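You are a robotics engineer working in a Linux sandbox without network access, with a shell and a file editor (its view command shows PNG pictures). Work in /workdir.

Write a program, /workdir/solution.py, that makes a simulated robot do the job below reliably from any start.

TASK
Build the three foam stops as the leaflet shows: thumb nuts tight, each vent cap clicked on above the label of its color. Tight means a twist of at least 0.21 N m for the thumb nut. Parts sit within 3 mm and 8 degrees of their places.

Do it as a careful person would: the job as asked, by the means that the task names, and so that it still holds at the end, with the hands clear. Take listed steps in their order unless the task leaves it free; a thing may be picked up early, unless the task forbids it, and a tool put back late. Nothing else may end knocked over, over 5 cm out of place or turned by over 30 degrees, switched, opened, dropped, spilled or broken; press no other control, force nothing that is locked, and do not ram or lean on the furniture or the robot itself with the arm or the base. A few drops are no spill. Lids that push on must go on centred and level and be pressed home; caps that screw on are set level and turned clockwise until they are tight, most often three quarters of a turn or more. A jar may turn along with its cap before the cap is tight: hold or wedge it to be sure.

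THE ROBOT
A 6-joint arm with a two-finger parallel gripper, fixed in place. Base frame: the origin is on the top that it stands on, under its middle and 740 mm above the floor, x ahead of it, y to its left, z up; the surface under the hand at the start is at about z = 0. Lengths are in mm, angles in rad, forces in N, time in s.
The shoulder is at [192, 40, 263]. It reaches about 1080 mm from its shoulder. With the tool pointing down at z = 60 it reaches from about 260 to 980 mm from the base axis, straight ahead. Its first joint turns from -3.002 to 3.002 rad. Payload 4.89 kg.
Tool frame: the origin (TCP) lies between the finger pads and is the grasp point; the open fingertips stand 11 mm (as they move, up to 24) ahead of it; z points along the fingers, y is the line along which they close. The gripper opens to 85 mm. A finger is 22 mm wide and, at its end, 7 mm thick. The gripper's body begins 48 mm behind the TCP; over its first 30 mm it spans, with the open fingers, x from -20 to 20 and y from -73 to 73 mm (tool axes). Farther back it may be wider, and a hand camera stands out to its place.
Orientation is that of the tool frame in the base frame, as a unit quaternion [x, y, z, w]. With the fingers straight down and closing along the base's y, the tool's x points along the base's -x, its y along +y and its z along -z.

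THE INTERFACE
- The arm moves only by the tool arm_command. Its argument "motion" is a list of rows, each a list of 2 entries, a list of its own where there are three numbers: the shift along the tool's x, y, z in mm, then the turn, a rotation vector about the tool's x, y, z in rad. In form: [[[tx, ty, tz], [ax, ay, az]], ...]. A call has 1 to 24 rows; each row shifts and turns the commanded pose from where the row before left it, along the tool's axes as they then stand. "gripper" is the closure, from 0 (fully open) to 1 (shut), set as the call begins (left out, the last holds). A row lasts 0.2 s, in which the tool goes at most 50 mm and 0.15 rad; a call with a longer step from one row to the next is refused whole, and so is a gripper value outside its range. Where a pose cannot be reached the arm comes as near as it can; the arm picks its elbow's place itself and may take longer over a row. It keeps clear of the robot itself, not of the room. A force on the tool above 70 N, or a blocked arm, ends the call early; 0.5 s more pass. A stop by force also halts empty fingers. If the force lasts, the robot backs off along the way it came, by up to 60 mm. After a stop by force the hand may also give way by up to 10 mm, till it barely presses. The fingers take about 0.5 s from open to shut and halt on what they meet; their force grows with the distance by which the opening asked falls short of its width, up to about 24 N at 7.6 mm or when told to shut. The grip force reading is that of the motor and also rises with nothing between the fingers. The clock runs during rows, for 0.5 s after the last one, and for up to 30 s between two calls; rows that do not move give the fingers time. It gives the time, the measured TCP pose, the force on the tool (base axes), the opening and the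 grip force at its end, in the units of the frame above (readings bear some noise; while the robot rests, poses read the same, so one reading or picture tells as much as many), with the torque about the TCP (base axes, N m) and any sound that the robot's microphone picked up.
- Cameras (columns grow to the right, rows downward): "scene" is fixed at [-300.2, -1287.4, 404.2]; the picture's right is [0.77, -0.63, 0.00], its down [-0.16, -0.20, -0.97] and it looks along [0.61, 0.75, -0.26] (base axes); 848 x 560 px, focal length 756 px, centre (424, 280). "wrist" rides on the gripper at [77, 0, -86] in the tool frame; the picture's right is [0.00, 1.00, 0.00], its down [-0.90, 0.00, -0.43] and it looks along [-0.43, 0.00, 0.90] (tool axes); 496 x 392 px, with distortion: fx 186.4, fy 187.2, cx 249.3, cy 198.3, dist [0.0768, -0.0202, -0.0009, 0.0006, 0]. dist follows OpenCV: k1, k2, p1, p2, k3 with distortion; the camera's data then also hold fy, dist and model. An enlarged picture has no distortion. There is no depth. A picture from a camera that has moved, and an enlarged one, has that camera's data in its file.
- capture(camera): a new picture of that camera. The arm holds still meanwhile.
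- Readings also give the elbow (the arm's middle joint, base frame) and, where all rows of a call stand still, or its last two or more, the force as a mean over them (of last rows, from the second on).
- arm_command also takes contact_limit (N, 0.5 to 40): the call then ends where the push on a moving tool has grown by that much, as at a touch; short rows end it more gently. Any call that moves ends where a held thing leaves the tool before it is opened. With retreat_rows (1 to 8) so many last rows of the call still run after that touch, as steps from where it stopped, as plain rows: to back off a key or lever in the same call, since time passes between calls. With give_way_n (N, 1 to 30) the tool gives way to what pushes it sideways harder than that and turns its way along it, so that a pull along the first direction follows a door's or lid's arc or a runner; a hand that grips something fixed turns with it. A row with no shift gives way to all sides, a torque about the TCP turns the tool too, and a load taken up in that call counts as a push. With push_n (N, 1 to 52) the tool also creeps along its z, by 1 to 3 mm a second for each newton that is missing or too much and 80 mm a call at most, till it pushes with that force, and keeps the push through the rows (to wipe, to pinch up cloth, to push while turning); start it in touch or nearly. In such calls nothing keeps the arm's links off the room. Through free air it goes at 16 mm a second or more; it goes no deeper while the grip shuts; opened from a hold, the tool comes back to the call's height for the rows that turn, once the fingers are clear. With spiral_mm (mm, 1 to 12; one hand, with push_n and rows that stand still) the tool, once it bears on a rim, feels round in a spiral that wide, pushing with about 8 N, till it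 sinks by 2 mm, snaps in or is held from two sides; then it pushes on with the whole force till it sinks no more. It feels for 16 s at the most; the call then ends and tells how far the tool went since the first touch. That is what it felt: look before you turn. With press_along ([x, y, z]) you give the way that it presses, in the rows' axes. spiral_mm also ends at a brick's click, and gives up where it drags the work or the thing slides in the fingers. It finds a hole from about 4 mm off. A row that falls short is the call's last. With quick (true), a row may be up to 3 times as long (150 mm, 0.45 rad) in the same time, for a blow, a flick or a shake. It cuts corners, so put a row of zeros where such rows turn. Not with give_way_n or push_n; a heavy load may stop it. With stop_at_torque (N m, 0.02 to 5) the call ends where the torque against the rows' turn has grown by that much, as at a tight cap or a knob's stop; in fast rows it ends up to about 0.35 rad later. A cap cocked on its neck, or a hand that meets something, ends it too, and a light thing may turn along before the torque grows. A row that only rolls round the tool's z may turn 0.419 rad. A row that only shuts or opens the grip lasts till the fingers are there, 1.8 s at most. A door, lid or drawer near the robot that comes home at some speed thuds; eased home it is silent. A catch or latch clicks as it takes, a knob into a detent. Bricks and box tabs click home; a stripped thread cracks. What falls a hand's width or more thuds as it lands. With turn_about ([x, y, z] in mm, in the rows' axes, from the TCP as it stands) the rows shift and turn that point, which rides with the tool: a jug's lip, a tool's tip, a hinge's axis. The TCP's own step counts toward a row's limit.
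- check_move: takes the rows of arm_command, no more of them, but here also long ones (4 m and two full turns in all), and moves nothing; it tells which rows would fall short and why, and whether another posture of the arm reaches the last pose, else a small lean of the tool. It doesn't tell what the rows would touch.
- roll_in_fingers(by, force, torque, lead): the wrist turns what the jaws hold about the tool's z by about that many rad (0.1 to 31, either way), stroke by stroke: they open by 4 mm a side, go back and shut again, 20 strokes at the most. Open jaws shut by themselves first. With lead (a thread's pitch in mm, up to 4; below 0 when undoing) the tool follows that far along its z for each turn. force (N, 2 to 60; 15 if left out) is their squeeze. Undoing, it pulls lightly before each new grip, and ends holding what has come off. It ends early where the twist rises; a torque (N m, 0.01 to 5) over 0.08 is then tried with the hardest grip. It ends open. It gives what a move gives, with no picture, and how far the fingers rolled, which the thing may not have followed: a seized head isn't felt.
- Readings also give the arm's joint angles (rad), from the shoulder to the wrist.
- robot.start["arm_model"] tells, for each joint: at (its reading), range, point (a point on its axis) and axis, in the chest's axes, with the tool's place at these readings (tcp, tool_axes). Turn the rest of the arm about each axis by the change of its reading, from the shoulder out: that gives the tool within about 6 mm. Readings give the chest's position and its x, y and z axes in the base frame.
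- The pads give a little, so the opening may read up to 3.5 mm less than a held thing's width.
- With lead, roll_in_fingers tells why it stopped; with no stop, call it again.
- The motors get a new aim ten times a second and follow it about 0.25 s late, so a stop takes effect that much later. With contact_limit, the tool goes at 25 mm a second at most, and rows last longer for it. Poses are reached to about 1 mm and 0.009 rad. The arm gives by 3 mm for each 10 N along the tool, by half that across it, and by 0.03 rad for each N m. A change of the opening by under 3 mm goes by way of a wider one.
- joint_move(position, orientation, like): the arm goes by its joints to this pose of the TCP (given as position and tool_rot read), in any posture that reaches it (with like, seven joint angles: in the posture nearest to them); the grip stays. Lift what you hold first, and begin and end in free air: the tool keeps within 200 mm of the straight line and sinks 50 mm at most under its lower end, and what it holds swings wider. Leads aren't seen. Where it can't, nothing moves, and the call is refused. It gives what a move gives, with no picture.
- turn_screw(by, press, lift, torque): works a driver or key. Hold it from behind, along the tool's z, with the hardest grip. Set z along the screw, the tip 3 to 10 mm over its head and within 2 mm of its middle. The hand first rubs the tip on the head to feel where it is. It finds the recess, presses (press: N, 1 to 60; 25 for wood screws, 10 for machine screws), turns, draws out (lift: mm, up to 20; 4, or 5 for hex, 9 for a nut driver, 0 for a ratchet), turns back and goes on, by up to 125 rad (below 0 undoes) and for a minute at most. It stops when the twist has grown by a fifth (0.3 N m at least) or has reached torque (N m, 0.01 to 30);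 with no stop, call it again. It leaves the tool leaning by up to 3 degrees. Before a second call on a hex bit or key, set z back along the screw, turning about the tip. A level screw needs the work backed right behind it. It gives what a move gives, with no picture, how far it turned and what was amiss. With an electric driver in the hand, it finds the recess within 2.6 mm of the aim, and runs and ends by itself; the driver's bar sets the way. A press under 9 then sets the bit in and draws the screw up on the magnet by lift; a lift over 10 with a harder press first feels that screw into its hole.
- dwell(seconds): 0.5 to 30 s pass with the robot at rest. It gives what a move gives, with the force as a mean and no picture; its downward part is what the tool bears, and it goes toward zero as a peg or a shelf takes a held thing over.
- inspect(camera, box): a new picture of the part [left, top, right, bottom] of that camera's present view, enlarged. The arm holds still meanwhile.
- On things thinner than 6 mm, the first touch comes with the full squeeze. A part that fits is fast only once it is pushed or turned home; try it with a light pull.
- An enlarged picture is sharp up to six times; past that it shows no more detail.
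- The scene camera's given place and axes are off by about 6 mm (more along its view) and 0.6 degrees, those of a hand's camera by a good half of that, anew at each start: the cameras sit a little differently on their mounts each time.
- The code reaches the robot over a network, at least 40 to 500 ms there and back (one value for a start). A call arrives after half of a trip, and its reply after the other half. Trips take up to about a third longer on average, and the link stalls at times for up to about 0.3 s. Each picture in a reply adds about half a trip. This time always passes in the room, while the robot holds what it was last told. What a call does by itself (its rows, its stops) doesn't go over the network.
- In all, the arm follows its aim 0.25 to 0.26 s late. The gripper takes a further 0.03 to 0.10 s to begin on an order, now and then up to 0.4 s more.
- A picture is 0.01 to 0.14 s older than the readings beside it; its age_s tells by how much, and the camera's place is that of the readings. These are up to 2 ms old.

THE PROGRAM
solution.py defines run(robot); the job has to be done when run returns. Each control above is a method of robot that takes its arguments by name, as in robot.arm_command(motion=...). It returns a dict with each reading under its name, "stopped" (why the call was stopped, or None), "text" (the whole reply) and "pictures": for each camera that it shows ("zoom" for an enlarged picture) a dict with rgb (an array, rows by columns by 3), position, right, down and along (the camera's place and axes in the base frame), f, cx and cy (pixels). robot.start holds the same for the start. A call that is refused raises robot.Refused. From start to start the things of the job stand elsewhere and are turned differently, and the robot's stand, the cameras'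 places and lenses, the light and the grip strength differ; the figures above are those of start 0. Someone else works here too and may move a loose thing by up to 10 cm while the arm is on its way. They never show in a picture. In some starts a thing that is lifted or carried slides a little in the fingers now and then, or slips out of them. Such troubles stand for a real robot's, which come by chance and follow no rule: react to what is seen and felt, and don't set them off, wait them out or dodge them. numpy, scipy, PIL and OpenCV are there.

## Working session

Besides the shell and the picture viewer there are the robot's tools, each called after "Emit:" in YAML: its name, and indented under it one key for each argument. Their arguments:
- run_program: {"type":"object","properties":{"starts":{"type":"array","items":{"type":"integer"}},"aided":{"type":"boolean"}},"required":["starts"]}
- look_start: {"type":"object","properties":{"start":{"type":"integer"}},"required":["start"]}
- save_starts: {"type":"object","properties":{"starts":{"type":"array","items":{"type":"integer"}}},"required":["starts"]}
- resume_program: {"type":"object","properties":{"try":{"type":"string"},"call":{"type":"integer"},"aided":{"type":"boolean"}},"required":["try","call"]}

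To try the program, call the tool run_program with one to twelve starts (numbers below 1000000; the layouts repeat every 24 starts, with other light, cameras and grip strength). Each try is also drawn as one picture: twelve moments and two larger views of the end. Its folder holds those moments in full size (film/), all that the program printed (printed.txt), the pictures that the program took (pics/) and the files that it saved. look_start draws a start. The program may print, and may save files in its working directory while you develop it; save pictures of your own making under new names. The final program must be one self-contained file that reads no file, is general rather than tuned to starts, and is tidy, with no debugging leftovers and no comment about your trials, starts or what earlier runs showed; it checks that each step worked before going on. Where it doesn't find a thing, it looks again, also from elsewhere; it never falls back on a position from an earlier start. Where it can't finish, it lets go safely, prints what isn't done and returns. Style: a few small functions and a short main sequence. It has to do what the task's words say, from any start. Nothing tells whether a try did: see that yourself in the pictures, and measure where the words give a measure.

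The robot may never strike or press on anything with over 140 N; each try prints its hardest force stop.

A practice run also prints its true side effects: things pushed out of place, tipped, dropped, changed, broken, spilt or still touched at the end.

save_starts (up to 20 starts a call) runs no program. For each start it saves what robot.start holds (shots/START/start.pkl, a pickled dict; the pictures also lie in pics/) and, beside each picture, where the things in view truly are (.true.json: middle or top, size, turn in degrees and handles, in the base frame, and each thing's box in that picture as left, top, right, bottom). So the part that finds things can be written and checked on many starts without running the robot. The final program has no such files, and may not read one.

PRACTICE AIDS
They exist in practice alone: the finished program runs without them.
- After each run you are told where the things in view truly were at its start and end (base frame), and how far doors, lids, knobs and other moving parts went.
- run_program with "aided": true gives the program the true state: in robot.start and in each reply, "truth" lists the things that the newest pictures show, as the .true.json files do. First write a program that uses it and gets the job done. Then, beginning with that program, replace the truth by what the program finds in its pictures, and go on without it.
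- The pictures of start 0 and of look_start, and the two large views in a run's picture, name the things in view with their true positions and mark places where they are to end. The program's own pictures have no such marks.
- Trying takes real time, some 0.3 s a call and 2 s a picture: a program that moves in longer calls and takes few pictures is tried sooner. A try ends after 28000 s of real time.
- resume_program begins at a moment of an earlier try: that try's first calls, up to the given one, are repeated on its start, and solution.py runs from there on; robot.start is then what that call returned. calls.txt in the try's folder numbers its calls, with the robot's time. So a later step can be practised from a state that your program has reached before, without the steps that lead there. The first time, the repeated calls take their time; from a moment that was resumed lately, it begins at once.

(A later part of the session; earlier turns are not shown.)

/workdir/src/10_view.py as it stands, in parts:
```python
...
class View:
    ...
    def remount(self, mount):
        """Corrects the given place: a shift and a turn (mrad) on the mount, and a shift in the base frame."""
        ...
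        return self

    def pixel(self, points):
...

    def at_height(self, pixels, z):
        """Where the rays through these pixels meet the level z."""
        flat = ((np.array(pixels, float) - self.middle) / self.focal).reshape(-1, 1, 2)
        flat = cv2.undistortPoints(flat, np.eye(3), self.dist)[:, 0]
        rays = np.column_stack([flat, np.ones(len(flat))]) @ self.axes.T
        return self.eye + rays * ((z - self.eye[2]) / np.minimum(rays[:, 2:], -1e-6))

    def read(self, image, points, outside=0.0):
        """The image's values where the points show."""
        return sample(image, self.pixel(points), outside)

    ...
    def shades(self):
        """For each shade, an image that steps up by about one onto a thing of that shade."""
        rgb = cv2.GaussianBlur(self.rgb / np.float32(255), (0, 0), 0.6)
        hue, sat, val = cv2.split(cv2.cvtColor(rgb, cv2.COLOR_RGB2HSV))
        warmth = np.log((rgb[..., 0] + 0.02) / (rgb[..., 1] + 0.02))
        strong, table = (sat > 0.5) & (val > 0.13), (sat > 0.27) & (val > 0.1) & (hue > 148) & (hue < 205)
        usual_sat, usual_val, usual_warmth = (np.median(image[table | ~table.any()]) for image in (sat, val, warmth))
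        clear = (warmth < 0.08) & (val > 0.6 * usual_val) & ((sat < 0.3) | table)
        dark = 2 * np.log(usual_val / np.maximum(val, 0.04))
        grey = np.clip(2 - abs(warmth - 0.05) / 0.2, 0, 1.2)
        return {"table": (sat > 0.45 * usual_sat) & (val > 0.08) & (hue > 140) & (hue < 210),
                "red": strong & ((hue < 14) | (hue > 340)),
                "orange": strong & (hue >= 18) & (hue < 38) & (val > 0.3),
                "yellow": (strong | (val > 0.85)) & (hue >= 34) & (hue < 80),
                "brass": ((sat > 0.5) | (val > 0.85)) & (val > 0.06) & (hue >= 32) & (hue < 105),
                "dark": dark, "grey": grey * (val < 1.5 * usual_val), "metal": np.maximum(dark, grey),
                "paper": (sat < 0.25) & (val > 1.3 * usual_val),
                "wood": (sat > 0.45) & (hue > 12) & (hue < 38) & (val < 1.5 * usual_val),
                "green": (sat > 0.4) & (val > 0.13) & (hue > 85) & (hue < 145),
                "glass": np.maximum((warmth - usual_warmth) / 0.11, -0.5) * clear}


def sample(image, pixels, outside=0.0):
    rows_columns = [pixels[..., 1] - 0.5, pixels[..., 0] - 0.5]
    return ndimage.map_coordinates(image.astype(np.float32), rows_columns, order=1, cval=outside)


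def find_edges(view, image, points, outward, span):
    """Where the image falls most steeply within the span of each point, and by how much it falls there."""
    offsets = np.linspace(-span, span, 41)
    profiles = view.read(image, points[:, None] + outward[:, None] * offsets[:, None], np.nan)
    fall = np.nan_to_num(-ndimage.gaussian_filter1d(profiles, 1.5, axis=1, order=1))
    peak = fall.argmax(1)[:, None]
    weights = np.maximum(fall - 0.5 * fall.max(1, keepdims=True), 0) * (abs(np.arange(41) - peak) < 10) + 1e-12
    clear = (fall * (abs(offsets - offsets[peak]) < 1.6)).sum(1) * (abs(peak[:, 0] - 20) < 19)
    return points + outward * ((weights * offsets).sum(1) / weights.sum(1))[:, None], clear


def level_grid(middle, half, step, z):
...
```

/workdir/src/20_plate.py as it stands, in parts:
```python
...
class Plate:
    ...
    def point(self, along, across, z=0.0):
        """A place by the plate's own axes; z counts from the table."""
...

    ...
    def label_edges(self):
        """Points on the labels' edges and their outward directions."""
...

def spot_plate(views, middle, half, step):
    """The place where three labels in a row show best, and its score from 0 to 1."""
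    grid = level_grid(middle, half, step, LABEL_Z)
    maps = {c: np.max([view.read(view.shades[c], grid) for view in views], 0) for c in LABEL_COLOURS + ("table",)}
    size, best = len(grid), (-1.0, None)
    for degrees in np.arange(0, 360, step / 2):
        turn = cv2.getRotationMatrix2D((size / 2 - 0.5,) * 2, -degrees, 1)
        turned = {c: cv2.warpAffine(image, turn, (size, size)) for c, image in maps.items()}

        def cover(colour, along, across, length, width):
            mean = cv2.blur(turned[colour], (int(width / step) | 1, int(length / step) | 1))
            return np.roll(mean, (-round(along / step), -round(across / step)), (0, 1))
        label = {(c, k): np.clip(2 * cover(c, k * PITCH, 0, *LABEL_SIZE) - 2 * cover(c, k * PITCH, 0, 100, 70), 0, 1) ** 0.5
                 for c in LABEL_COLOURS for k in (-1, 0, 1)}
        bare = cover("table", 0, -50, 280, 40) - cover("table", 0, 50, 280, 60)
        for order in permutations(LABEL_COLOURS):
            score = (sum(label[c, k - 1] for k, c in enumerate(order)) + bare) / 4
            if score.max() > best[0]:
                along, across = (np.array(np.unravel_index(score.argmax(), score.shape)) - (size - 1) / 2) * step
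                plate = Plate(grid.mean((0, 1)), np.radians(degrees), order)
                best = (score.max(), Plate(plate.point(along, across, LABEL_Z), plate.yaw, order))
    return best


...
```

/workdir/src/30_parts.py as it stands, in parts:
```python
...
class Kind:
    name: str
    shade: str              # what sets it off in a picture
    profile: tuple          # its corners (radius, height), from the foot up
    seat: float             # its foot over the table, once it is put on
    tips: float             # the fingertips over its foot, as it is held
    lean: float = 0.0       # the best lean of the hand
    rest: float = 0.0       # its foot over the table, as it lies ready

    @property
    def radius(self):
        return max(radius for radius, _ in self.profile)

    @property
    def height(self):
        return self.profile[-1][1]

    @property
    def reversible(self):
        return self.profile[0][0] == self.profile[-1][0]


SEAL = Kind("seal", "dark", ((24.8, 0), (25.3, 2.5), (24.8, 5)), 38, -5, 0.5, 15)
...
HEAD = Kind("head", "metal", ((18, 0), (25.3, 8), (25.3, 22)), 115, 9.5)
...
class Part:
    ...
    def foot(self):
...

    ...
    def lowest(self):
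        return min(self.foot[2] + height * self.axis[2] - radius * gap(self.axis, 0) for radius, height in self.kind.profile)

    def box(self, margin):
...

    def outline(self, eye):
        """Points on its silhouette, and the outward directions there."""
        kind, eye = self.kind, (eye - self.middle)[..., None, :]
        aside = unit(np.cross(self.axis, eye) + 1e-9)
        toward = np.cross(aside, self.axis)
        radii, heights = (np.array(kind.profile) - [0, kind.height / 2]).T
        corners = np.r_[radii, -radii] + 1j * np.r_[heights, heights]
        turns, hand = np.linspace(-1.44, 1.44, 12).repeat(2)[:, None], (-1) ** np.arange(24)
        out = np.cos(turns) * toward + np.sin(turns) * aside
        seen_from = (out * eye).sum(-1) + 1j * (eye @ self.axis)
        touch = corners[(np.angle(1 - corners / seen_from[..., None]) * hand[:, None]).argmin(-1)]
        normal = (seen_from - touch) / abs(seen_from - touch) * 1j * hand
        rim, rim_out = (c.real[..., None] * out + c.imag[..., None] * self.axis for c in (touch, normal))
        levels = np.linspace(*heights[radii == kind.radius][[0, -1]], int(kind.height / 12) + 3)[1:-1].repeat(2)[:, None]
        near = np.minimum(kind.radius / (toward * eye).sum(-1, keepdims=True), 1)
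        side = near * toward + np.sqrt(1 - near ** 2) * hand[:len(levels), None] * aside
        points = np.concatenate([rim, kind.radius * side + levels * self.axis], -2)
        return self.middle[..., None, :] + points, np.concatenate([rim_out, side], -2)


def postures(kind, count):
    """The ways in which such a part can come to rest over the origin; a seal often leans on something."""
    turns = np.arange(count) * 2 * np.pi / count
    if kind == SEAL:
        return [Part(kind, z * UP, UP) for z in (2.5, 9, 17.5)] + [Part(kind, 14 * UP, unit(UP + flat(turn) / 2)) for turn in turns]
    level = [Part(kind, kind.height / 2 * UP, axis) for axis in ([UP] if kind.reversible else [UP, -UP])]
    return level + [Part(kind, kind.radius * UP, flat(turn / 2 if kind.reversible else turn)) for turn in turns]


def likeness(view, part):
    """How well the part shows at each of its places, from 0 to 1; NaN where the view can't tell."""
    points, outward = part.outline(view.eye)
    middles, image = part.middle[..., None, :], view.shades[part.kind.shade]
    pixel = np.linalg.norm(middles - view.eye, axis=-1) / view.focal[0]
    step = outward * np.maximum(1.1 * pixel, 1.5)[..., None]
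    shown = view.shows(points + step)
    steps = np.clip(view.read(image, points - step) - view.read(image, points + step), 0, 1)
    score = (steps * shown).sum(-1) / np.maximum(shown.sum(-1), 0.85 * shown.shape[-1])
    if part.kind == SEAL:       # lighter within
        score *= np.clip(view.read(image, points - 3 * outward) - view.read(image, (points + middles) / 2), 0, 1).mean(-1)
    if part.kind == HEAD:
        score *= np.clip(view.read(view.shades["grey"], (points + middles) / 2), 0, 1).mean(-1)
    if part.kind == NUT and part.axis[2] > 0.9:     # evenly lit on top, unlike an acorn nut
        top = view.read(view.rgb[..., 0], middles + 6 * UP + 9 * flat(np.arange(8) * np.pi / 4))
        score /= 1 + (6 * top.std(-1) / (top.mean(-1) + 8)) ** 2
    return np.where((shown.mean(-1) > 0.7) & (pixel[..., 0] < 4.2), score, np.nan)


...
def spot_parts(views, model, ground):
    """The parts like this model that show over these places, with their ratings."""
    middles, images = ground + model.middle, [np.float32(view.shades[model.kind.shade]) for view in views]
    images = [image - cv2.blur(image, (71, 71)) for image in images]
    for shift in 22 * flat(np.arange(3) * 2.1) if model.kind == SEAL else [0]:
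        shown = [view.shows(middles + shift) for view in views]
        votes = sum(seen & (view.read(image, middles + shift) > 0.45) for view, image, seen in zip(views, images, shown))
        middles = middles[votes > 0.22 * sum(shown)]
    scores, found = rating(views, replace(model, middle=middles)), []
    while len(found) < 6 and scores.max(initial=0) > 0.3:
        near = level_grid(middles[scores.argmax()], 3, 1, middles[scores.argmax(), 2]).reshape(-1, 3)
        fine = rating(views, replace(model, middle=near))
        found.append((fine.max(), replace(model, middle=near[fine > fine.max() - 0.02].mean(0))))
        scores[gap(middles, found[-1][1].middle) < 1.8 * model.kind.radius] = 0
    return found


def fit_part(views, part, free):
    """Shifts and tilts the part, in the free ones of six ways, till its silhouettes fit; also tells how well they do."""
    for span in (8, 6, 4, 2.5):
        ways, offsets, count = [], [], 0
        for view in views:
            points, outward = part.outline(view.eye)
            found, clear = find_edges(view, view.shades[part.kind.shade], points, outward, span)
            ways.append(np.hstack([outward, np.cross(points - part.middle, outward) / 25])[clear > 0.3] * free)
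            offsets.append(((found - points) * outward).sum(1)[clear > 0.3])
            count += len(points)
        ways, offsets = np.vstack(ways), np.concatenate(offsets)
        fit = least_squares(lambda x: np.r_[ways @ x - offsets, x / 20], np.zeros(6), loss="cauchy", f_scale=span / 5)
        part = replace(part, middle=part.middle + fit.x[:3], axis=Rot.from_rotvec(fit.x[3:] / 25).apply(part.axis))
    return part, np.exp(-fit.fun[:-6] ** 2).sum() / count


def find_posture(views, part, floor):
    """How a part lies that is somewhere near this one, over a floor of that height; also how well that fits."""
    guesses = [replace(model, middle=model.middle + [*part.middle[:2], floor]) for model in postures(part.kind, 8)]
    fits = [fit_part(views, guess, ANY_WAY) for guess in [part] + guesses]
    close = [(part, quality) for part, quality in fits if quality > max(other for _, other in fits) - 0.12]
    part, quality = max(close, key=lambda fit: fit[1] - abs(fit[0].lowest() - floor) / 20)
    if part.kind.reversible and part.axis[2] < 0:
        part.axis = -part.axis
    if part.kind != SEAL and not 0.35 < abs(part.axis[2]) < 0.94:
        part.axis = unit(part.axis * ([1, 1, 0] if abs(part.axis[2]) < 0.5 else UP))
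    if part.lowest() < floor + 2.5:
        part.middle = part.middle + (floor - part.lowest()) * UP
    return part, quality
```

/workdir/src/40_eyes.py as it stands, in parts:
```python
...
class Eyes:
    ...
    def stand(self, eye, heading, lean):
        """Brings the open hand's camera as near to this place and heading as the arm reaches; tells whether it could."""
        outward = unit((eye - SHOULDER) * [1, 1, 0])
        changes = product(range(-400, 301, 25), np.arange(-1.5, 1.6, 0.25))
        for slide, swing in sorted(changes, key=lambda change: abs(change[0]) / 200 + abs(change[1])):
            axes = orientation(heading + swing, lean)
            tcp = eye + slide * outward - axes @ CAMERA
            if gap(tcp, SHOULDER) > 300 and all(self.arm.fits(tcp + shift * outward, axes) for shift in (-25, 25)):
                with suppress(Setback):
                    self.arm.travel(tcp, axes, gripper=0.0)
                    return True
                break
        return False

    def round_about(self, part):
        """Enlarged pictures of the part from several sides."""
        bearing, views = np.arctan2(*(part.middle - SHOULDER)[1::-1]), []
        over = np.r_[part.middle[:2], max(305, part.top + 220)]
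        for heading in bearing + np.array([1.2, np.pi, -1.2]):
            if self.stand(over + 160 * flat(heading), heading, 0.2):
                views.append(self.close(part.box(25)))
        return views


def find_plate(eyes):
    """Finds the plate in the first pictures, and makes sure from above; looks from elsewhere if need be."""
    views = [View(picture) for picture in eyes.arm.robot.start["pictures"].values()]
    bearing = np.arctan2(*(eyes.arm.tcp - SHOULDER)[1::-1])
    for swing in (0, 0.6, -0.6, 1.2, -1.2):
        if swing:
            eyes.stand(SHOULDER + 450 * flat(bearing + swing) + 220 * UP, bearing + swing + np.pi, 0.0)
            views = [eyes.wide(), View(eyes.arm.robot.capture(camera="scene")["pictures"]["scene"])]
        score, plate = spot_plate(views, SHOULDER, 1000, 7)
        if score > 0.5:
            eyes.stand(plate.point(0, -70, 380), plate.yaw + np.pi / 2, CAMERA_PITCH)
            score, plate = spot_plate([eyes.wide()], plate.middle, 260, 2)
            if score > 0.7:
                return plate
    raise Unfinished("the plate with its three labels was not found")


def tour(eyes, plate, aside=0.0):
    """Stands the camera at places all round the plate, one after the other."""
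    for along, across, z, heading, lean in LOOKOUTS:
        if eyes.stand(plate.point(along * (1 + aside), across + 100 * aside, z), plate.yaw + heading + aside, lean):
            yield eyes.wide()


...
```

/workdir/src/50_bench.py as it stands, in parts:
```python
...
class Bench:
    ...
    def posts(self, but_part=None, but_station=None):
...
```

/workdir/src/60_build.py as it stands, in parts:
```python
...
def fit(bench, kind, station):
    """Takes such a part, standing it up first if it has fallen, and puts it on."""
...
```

```bash
cd /workdir && cat src/*.py > /tmp/before.py && cat > src/00_head.py <<'E'
"""Builds the three foam stops: seals, floats, sight tubes, heads, thumb nuts, vent caps.

The hand camera finds the plate by its labels, is calibrated on them, and finds the parts by their silhouettes.
Each part is then picked up and lowered onto its rod by feel. After a setback the robot looks again and goes on.

Lengths are in mm, angles in rad. A tool orientation is given by its heading (the side that the hand camera is on)
and its lean (which raises that side, so that a rod passes beside the palm).
"""
from contextlib import suppress
from dataclasses import dataclass, replace
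from functools import cache, cached_property
from itertools import chain, permutations, product

import cv2
import numpy as np
from scipy import ndimage
from scipy.optimize import least_squares
from scipy.spatial.distance import cdist
from scipy.spatial.transform import Rotation as Rot

UP = np.array([0.0, 0.0, 1.0])
STILL = [[0, 0, 0], [0, 0, 0]]

SHOULDER = np.array([60.0, 0.0, 263.0])
UPPER_ARM, FOREARM, SIDE_OFFSET, WRIST_LINK, TOOL_LENGTH = 425.0, 392.0, 134.0, 100.0, 242.0
LINK_RADII = (58, 48, 58, 50, 42)       # from the upper arm out
CAMERA, CAMERA_PITCH = np.array([77.0, 0.0, -86.0]), 0.445
STAND = (-140, 150, -215, 215, 105)     # the robot's own: from and to x, from and to y, top
POLE = np.array([-70.0, -155.0, 0.0])   # on that stand
CARRY_Z, CARRY_FOOT = 225.0, 195.0      # how high the empty hand and a part's foot travel
GAPE = 16.0                             # how much wider than a part the fingers open

PITCH, LABEL_SIZE, LABEL_Z, LABEL_TO_ROD = 98.0, (74.0, 26.0), 4.3, 47.0
LABEL_COLOURS = ("red", "green", "orange")
ROD_TOP, SPIGOT_TOP = 166.0, 50.0
THREAD, NUT_TIPS = 1.0, 141.5           # the rod's pitch, the fingertips' height by a nut
TIGHT, FIRM = 0.21, 0.36                # the twist asked for, and one that leaves no doubt, in N m
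ATTEMPTS, HOPELESS = 6, 150.0           # goes at one step; the cost beyond which a plan is no good


class Setback(Exception):
    """A step went wrong in a way that another go may mend."""


class Unfinished(Exception):
    """The job can't be finished."""


def flat(angle):
    """The level direction at this angle."""
    return np.stack([np.cos(angle), np.sin(angle), np.zeros_like(angle)], -1)


def bearing_of(vector):
    return np.arctan2(vector[1], vector[0])


def wrap(angle):
    return (angle + np.pi) % (2 * np.pi) - np.pi


def unit(vectors):
    return vectors / np.linalg.norm(vectors, axis=-1, keepdims=True)


def gap(a, b):
    """The distance across the table."""
    return np.linalg.norm((a - b)[..., :2], axis=-1)


def at_z(point, z):
    return np.r_[point[:2], z]


def cost_of(choice):
    return choice[0]


def quality_of(fit):
    return fit[1]
E
cat > src/05_arm.py <<'E'


# ---------------------------------------------------------------- the arm

def orientation(heading, lean):
    upright = np.column_stack([flat(heading), flat(heading - np.pi / 2), -UP])
    return upright @ Rot.from_rotvec([0, lean, 0]).as_matrix()


def heading_and_lean(axes):
    return np.arctan2(axes[0, 1], -axes[1, 1]), np.arctan2(axes[2, 0], -axes[2, 2])


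def turn_between(axes, other):
    return Rot.from_matrix(axes.T @ other).as_rotvec()


def closure(opening):
    return float(np.clip(1 - opening / 85, 0, 1))


def finger_reach(opening):
    """How far the fingertips stand ahead of the TCP."""
    return 24 - 54 * (1 - np.sqrt(1 - (max(opening / 2 - 5, 0) / 57) ** 2))


@cache
def hand_points(opening, spacing=12):
    """Points all over the fingers, their links, the palm, the camera and the box opposite, in the tool's frame."""
    pad, tip = opening / 2, finger_reach(opening)
    boxes = [(-11, 11, pad, pad + 7, tip - 22, tip), (-12, 12, pad, pad + 14, tip - 42, tip - 24),
             (-15, 15, pad, max(pad + 32, 50), tip - 70, tip - 44), (-20, 20, 0, 70, -110, -62),
             (-20, 20, 0, 25, -60, -48), (65, 101, 0, 15, -120, -84), (-57, -34, 0, 25, -130, -92)]
    half = np.array([point for box in boxes for point in product(
        *[np.linspace(a, b, int((b - a) / spacing) + 2) for a, b in zip(box[::2], box[1::2])])])
    return np.vstack([half, half * [1, -1, 1]])


def wrist_and_azimuth(tcp, axes):
    """The wrist's place from the shoulder, and the way that the arm points."""
    wrist = tcp - TOOL_LENGTH * axes[:, 2] - SHOULDER
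    return wrist, bearing_of(wrist) - np.arcsin(SIDE_OFFSET / max(gap(wrist, 0), SIDE_OFFSET))


def meets_itself(lines, hand):
    """Whether the links, given as rows of points from the base out, or the hand come too near the robot."""
    body, wrist = lines[:3].reshape(-1, 3), lines[-2:].reshape(-1, 3)
    return (np.any(gap(lines[2], POLE) < 72) or np.any(gap(lines[4:], POLE) < 87)
            or np.any(gap(lines[3], POLE) < np.interp(range(12), [0, 10], [72, 87]))
            or cdist(wrist, body).min() < 145 or cdist(hand, body).min() < 100)


def posture(tcp, axes):
    """How strained the arm is, and balls (x, y, z, radius) round its links; None if it can't take the pose."""
    wrist, azimuth = wrist_and_azimuth(tcp, axes)
    side = flat(azimuth + np.pi / 2)
    link = unit(np.cross(axes[:, 2], side))
    roll = np.arctan2(np.cross(axes[:, 0], link) @ axes[:, 2], -link @ axes[:, 0])
    knuckle = wrist - WRIST_LINK * link - SIDE_OFFSET * side
    span = np.linalg.norm(knuckle)
    if gap(wrist, 0) < SIDE_OFFSET + 50 or not 175 < span < UPPER_ARM + FOREARM - 2 or abs(roll) > 2.88 or azimuth < -2:
        return None
    along = (span ** 2 + UPPER_ARM ** 2 - FOREARM ** 2) / (2 * span)
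    elbow = (along * knuckle + np.sqrt(UPPER_ARM ** 2 - along ** 2) * np.cross(knuckle, side)) / span
    links = np.array([(-160 * UP, 0 * UP), (0 * UP, 190 * side), (138 * side, elbow + 138 * side), (elbow, knuckle),
                      (knuckle, knuckle + 40 * side), (knuckle + 130 * side, wrist), (wrist, wrist + 115 * axes[:, 2])])
    lines = SHOULDER + np.linspace(links[:, 0], links[:, 1], 12, axis=1)
    if meets_itself(lines, tcp + hand_points(85, 99) @ axes.T):
        return None
    strain = abs(roll) / 3 + max(span - 780, 0) / 10
    return strain, np.column_stack([lines[2:].reshape(-1, 3), np.repeat(LINK_RADII, 12)])


def clearance(points, radii, posts):
    """The least room between these balls and upright posts (x, y, radius, top)."""
    across = cdist(points[:, :2], posts[:, :2]) - posts[:, 2]
    above = points[:, 2:] - posts[:, 3]
    distance = np.maximum(np.maximum(across, above), 0.7 * (across + above))
    return (distance.min(1, initial=100) - radii).min(initial=100)


def route(start, goal, height, detour):
    """Poses that lead up to the height, round the base, and straight down; with a detour, at an easy distance."""
    stops, poses = [], []
    for tcp, axes in (start, goal):
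        (wrist, azimuth), (heading, lean) = wrist_and_azimuth(tcp, axes), heading_and_lean(axes)
        heading = azimuth + np.pi + wrap(heading - azimuth - np.pi)
        stops.append([bearing_of(wrist), gap(wrist, 0), max(tcp[2], height), heading, lean])
    if detour:
        stops[1:1] = [[max(bearing, -1.45), np.clip(radius, 450, 700), *rest] for bearing, radius, *rest in stops]
    for here, there in zip(stops, stops[1:]):
        sweep = np.abs(np.subtract(here, there)) @ [max(here[1], there[1]) / 60, 1 / 60, 1 / 60, 5, 5]
        for bearing, radius, z, heading, lean in np.linspace(here, there, int(sweep) + 2):
            axes = orientation(heading, lean)
            poses.append((at_z(SHOULDER + radius * flat(bearing) + TOOL_LENGTH * axes[:, 2], z), axes))
    return poses + [goal]


def rows_through(tcp, axes, poses):
    """The rows that lead from this pose through the others, each with the pose that it reaches."""
    for goal, goal_axes in poses:
        turn = turn_between(axes, goal_axes)
        count = int(max(np.linalg.norm(goal - tcp) / 48, np.linalg.norm(turn) / 0.145)) + 1
        shift, turn = (goal - tcp) / count, turn / count
        for _ in range(count):
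            row = [(axes.T @ shift).tolist(), turn.tolist()]
            tcp, axes = tcp + shift, axes @ Rot.from_rotvec(turn).as_matrix()
            yield row, tcp, axes


class Arm:
    """Moves the tool. Rows count from the commanded pose, so this keeps an estimate of it: the aim."""

    def __init__(self, robot):
        self.robot = robot
        self.tall = np.zeros((0, 4))    # the posts that routes must keep clear of
        self.snapped = False
        self.note(robot.start, fresh=True)

    def note(self, reply, fresh=False, feeling=False):
        """Takes in a reply; tells whether the call ran to its end. Only a call that feels its way may end early."""
        self.reply, self.opening = reply, reply["opening"]
        self.tcp, self.axes = np.array(reply["position"]), Rot.from_quat(reply["tool_rot"]).as_matrix()
        self.snapped |= any(line.startswith("heard") and "snap" in line for line in reply["text"].splitlines())
        stop = "a pose was out of reach" if "out of reach" in reply["text"] else reply["stopped"]
        if fresh or stop:
            self.aim, self.aim_axes, self.doubt = self.tcp, self.axes, 1.0
        trust = self.doubt / (self.doubt + 1)
        self.aim, self.doubt = self.aim + trust * (self.tcp - self.aim), trust
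        self.aim_axes = self.aim_axes @ Rot.from_rotvec(0.25 * turn_between(self.aim_axes, self.axes)).as_matrix()
        mishaps = ("left the tool", "its limit", "out of reach", "blocked")
        if stop and (not feeling or any(words in stop for words in mishaps)):
            raise Setback(stop.split(";")[0])
        return not stop

    def follow(self, poses, **options):
        """Goes through the poses; tells whether it got to the last one without a touch."""
        rows = list(rows_through(self.aim, self.aim_axes, poses))
        for first in range(0, len(rows), 24):
            batch = rows[first:first + 24]
            self.doubt += 0.03 + (np.linalg.norm(batch[-1][1] - self.aim) / 150) ** 2
            self.aim, self.aim_axes = batch[-1][1:]
            reply = self.robot.arm_command(motion=[row[0] for row in batch], **options)
            if not self.note(reply, feeling="contact_limit" in options):
                return False
        return True

    def line(self, goal, axes=None, **options):
        return self.follow([(goal, self.aim_axes if axes is None else axes)], **options)

    def lift(self, z):
        self.line(at_z(self.aim, max(self.aim[2], z)))

    def feel(self, goal, axes, force):
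        """Goes toward the goal till a touch; tells whether there was none. A jerk of the arm can pass for a touch."""
        before = np.inf
        while not self.line(goal, axes, contact_limit=force):
            left = np.linalg.norm(goal - self.tcp)
            if not 3 < left < before - 1.5:
                return False
            before = left
        return True

    def fits(self, tcp, axes):
        """Whether the robot can take this pose, clear of all tall things, also with a part in the hand."""
        _, balls = posture(tcp, axes) or (None, None)
        hand = tcp + np.vstack([hand_points(85, 99) @ axes.T, (CARRY_FOOT - CARRY_Z) * UP])
        return (balls is not None and clearance(hand, 10, self.tall) > 0
                and clearance(balls[:, :3], balls[:, 3], self.tall) > 0)

    def travel(self, goal, axes, height=CARRY_Z, **options):
        """Takes the first of a few routes that fits, or the one that fits best."""
        best = (np.inf, None)
        for rise, detour in product((0, 60, 110), (False, True)):
            poses = route((self.aim, self.aim_axes), (goal, axes), height + rise, detour)
            best = min(best, (sum(not self.fits(*pose) for pose in poses[:-1]), poses), key=cost_of)
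            if best[0] == 0:
                break
        self.follow(best[1], **options)

    def settle(self, goal, axes):
        """Corrects the pose till it reads close to the goal; tells whether nothing was in the way."""
        for _ in range(3):
            if gap(self.tcp, goal) > 0.5 or abs(self.tcp[2] - goal[2]) > 1:
                self.doubt += 0.3
                if not self.line(goal, axes, contact_limit=8):
                    return False
        return True

    def grip(self, opening):
        self.note(self.robot.arm_command(motion=[STILL], gripper=closure(opening)))

    def push(self, force, **options):
        """Presses straight down with this force; tells whether nothing gave way."""
        down = (self.axes.T @ -UP).tolist()
        reply = self.robot.arm_command(motion=[STILL] * 4, push_n=force, press_along=down, **options)
        return self.note(reply, fresh=True, feeling=True)

    def roll(self, angle, lead=0.0, **options):
        """Turns about the tool's z, going along it by the lead for each turn; tells whether it got to the end."""
        count = int(abs(angle) / 0.4) + 1
        row = [[0, 0, lead * angle / count / (2 * np.pi)], [0, 0, angle / count]]
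        reply = self.robot.arm_command(motion=[row] * count, **options)
        return self.note(reply, fresh=True, feeling="stop_at_torque" in options)
E
python - <<'E'
def sub(p,*pairs):
    s=open(p).read()
    for a,b in pairs:
        assert s.count(a)==1,(p,a,s.count(a))
        s=s.replace(a,b)
    open(p,'w').write(s)
def between(p,a,b):
    s=open(p).read(); return s[s.index(a):s.index(b)]
p='src/10_view.py'
sub(p,(between(p,"    def at_height","    def read("),""),
 ('''        usual_sat, usual_val, usual_warmth = (np.median(image[table | ~table.any()]) for image in (sat, val, warmth))
''','''        usual_sat, usual_val, usual_warmth = (np.median(image[table | ~table.any()]) for image in (sat, val, warmth))
'''),
 ('''        return sample(image, self.pixel(points), outside)''','''        columns, rows = np.moveaxis(self.pixel(points) - 0.5, -1, 0)
        return ndimage.map_coordinates(image.astype(np.float32), [rows, columns], order=1, cval=outside)'''),
 (between(p,"def sample(","def find_edges"),""))
p='src/20_plate.py'
s=open(p).read()
s=s[:s.index("def spot_plate")]+'''def label_scores(maps, step):
    """For each order of the colours, how well a row of labels shows at each cell of these maps, along their x."""
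    def cover(colour, along, across, length, width):
        mean = cv2.blur(maps[colour], (int(width / step) | 1, int(length / step) | 1))
        return np.roll(mean, (-round(along / step), -round(across / step)), (0, 1))

    def label(colour, along):
        return np.clip(2 * cover(colour, along, 0, *LABEL_SIZE) - 2 * cover(colour, along, 0, 100, 70), 0, 1) ** 0.5

    labels = {(colour, station): label(colour, (station - 1) * PITCH) for colour in LABEL_COLOURS for station in range(3)}
    bare = cover("table", 0, -50, 280, 40) - cover("table", 0, 50, 280, 60)
    for order in permutations(LABEL_COLOURS):
        yield order, (sum(labels[colour, station] for station, colour in enumerate(order)) + bare) / 4


def spot_plate(views, middle, half, step):
    """The score, from 0 to 1, of the place where three labels in a row show best, and the plate there."""
    grid = level_grid(middle, half, step, LABEL_Z)
    maps = {c: np.max([view.read(view.shades[c], grid) for view in views], 0) for c in LABEL_COLOURS + ("table",)}
    size, best = len(grid), (-1.0, None)
    for degrees in np.arange(0, 360, step / 2):
        turn = cv2.getRotationMatrix2D((size / 2 - 0.5,) * 2, -degrees, 1)
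        turned = {colour: cv2.warpAffine(image, turn, (size, size)) for colour, image in maps.items()}
        for order, score in label_scores(turned, step):
            if score.max() > best[0]:
                along, across = (np.array(np.unravel_index(score.argmax(), score.shape)) - (size - 1) / 2) * step
                plate = Plate(grid.mean((0, 1)), np.radians(degrees), order)
                best = (score.max(), replace(plate, middle=plate.point(along, across, LABEL_Z)))
    return best


def camera_shift(views, tcps):
    """By how much the hand camera's given places are off from the tool's, in the base frame."""
    lever = np.vstack([np.hstack([view.given[1], np.eye(3)]) for view in views])
    offsets = np.ravel([tcp - view.given[0] for view, tcp in zip(views, tcps)])
    return np.linalg.lstsq(lever, offsets, rcond=None)[0][3:]


def edge_planes(view, plate, span):
    """Which of the labels' edge points show, and the planes through the eye that they lie in, in the camera's axes."""
    points, outward = plate.label_edges()
    found, fall = find_edges(view, np.ptp(view.rgb, axis=2), points, outward, span)
    return fall > 20, unit(np.cross(found - view.eye, np.cross(outward, UP))) @ view.axes


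def calibrate(views, tcps, plate):
    """Fits the plate's place and the hand camera's mount to the labels' edges; also gives the share that fits."""
    def model(x):
        for view in views:
            view.remount(np.r_[x[4:], shift])
        return Plate(x[:3], x[3] / 100, plate.colours)

    def misses(x):
        rim = model(x).label_edges()[0]
        return np.concatenate([(planes * ((rim - view.eye) @ view.axes)).sum(1)[clear]
                               for view, (clear, planes) in zip(views, edges)])

    shift, x = camera_shift(views, tcps), np.r_[plate.middle, plate.yaw * 100, np.zeros(6)]
    for span in (9, 7, 5, 3, 2.5):
        edges = [edge_planes(view, model(x), span) for view in views]
        x = least_squares(lambda x: np.r_[misses(x), x[4:] / 30], x, loss="cauchy", f_scale=span / 8).x
    return model(x), np.r_[x[4:], shift], np.sum(abs(misses(x)) < 0.6) / sum(len(clear) for clear, _ in edges)
'''
s=s.replace('''    labels = {(colour, station): label(colour, (station - 1) * PITCH) for colour in LABEL_COLOURS for station in range(3)}''','''    labels = {(colour, k): label(colour, (k - 1) * PITCH) for colour in LABEL_COLOURS for k in range(3)}''').replace('''(sum(labels[colour, station] for station, colour in enumerate(order)) + bare)''','''(sum(labels[colour, k] for k, colour in enumerate(order)) + bare)''')
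open(p,'w').write(s)
p='src/30_parts.py'
sub(p,('''        return min(self.foot[2] + height * self.axis[2] - radius * gap(self.axis, 0) for radius, height in self.kind.profile)''',
'''        slant = gap(self.axis, 0)
        return self.foot[2] + min(height * self.axis[2] - radius * slant for radius, height in self.kind.profile)'''),
(between(p,"    def outline","def likeness"),'''    def outline(self, eye):
        """Points on its silhouette, and the outward directions there."""
        eye = (eye - self.middle)[..., None, :]
        aside = unit(np.cross(self.axis, eye) + 1e-9)
        toward = np.cross(aside, self.axis)
        both = self.rims(eye, toward, aside), self.flanks(eye, toward, aside)
        points, outward = (np.concatenate(pair, -2) for pair in zip(*both))
        return self.middle[..., None, :] + points, outward

    def rims(self, eye, toward, aside):
        """The silhouette's ends: in sections through the axis, the corners that a ray from the eye grazes."""
        radii, heights = (np.array(self.kind.profile) - [0, self.kind.height / 2]).T
        corners = np.r_[radii, -radii] + 1j * np.r_[heights, heights]
        turns, hand = np.linspace(-1.44, 1.44, 12).repeat(2)[:, None], (-1) ** np.arange(24)
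        out = np.cos(turns) * toward + np.sin(turns) * aside
        seen_from = (out * eye).sum(-1) + 1j * (eye @ self.axis)
        touch = corners[(np.angle(1 - corners / seen_from[..., None]) * hand[:, None]).argmin(-1)]
        normal = (seen_from - touch) / abs(seen_from - touch) * 1j * hand
        return [c.real[..., None] * out + c.imag[..., None] * self.axis for c in (touch, normal)]

    def flanks(self, eye, toward, aside):
        """The silhouette's two straight sides."""
        kind = self.kind
        levels = np.linspace(*kind.waist, int(kind.height / 12) + 3)[1:-1].repeat(2)[:, None]
        near = np.minimum(kind.radius / (toward * eye).sum(-1, keepdims=True), 1)
        side = near * toward + np.sqrt(1 - near ** 2) * (-1) ** np.arange(len(levels))[:, None] * aside
        return kind.radius * side + levels * self.axis, side


def postures(kind, count):
    """The ways in which such a part can come to rest over the origin; a seal often leans on something."""
    turns = np.arange(count) * 2 * np.pi / count
    if kind == SEAL:
        leaning = [Part(kind, 14 * UP, unit(UP + flat(turn) / 2)) for turn in turns]
        return [Part(kind, z * UP, UP) for z in (2.5, 9, 17.5)] + leaning
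    level = [Part(kind, kind.height / 2 * UP, axis) for axis in ([UP] if kind.reversible else [UP, -UP])]
    return level + [Part(kind, kind.radius * UP, flat(turn / 2 if kind.reversible else turn)) for turn in turns]


'''),
('''    @property
    def reversible(self):''','''    @property
    def waist(self):
        """From and to where it is widest, counted from its middle."""
        heights = [height - self.height / 2 for radius, height in self.profile if radius == self.radius]
        return heights[0], heights[-1]

    @property
    def reversible(self):'''),
('''    if part.kind == SEAL:       # lighter within
        score *= np.clip(view.read(image, points - 3 * outward) - view.read(image, (points + middles) / 2), 0, 1).mean(-1)
    if part.kind == HEAD:
        score *= np.clip(view.read(view.shades["grey"], (points + middles) / 2), 0, 1).mean(-1)
''','''    within = (points + middles) / 2
    if part.kind == SEAL:                           # a ring, so lighter within
        score *= np.clip(view.read(image, points - 3 * outward) - view.read(image, within), 0, 1).mean(-1)
    if part.kind == HEAD:                           # grey all over
        score *= np.clip(view.read(view.shades["grey"], within), 0, 1).mean(-1)
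'''),
('''        votes = sum(seen & (view.read(image, middles + shift) > 0.45) for view, image, seen in zip(views, images, shown))
        middles = middles[votes > 0.22 * sum(shown)]
''','''        stands_out = [view.read(image, middles + shift) > 0.45 for view, image in zip(views, images)]
        middles = middles[np.sum(np.logical_and(shown, stands_out), 0) > 0.22 * sum(shown)]
'''),
('''"""Shifts and tilts the part, in the free ones of six ways, till its silhouettes fit; also tells how well they do."""''','''"""Shifts and tilts the part, in the free ones of six ways, till its silhouettes fit; also tells how well."""'''),
('''    close = [(part, quality) for part, quality in fits if quality > max(other for _, other in fits) - 0.12]
    part, quality = max(close, key=lambda fit: fit[1] - abs(fit[0].lowest() - floor) / 20)''','''    close = [fit for fit in fits if quality_of(fit) > max(map(quality_of, fits)) - 0.12]
    part, quality = max(close, key=lambda fit: quality_of(fit) - abs(fit[0].lowest() - floor) / 20)'''))
p='src/40_eyes.py'
sub(p,('''"""Brings the open hand's camera as near to this place and heading as the arm reaches; tells whether it could."""''','''"""Brings the open hand's camera as near to this place and heading as it can; tells whether it could."""'''),
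('''        bearing, views = np.arctan2(*(part.middle - SHOULDER)[1::-1]), []
        over = np.r_[part.middle[:2], max(305, part.top + 220)]
        for heading in bearing + np.array([1.2, np.pi, -1.2]):''','''        over, views = at_z(part.middle, max(305, part.top + 220)), []
        for heading in bearing_of(part.middle - SHOULDER) + np.array([1.2, np.pi, -1.2]):'''),
('''np.arctan2(*(eyes.arm.tcp - SHOULDER)[1::-1])''','''bearing_of(eyes.arm.tcp - SHOULDER)'''),
('''"""Stands the camera at places all round the plate, one after the other."""''','''"""Takes pictures from all round the plate; with aside, from somewhat other places."""'''))
E
```

```text
(no output)
```

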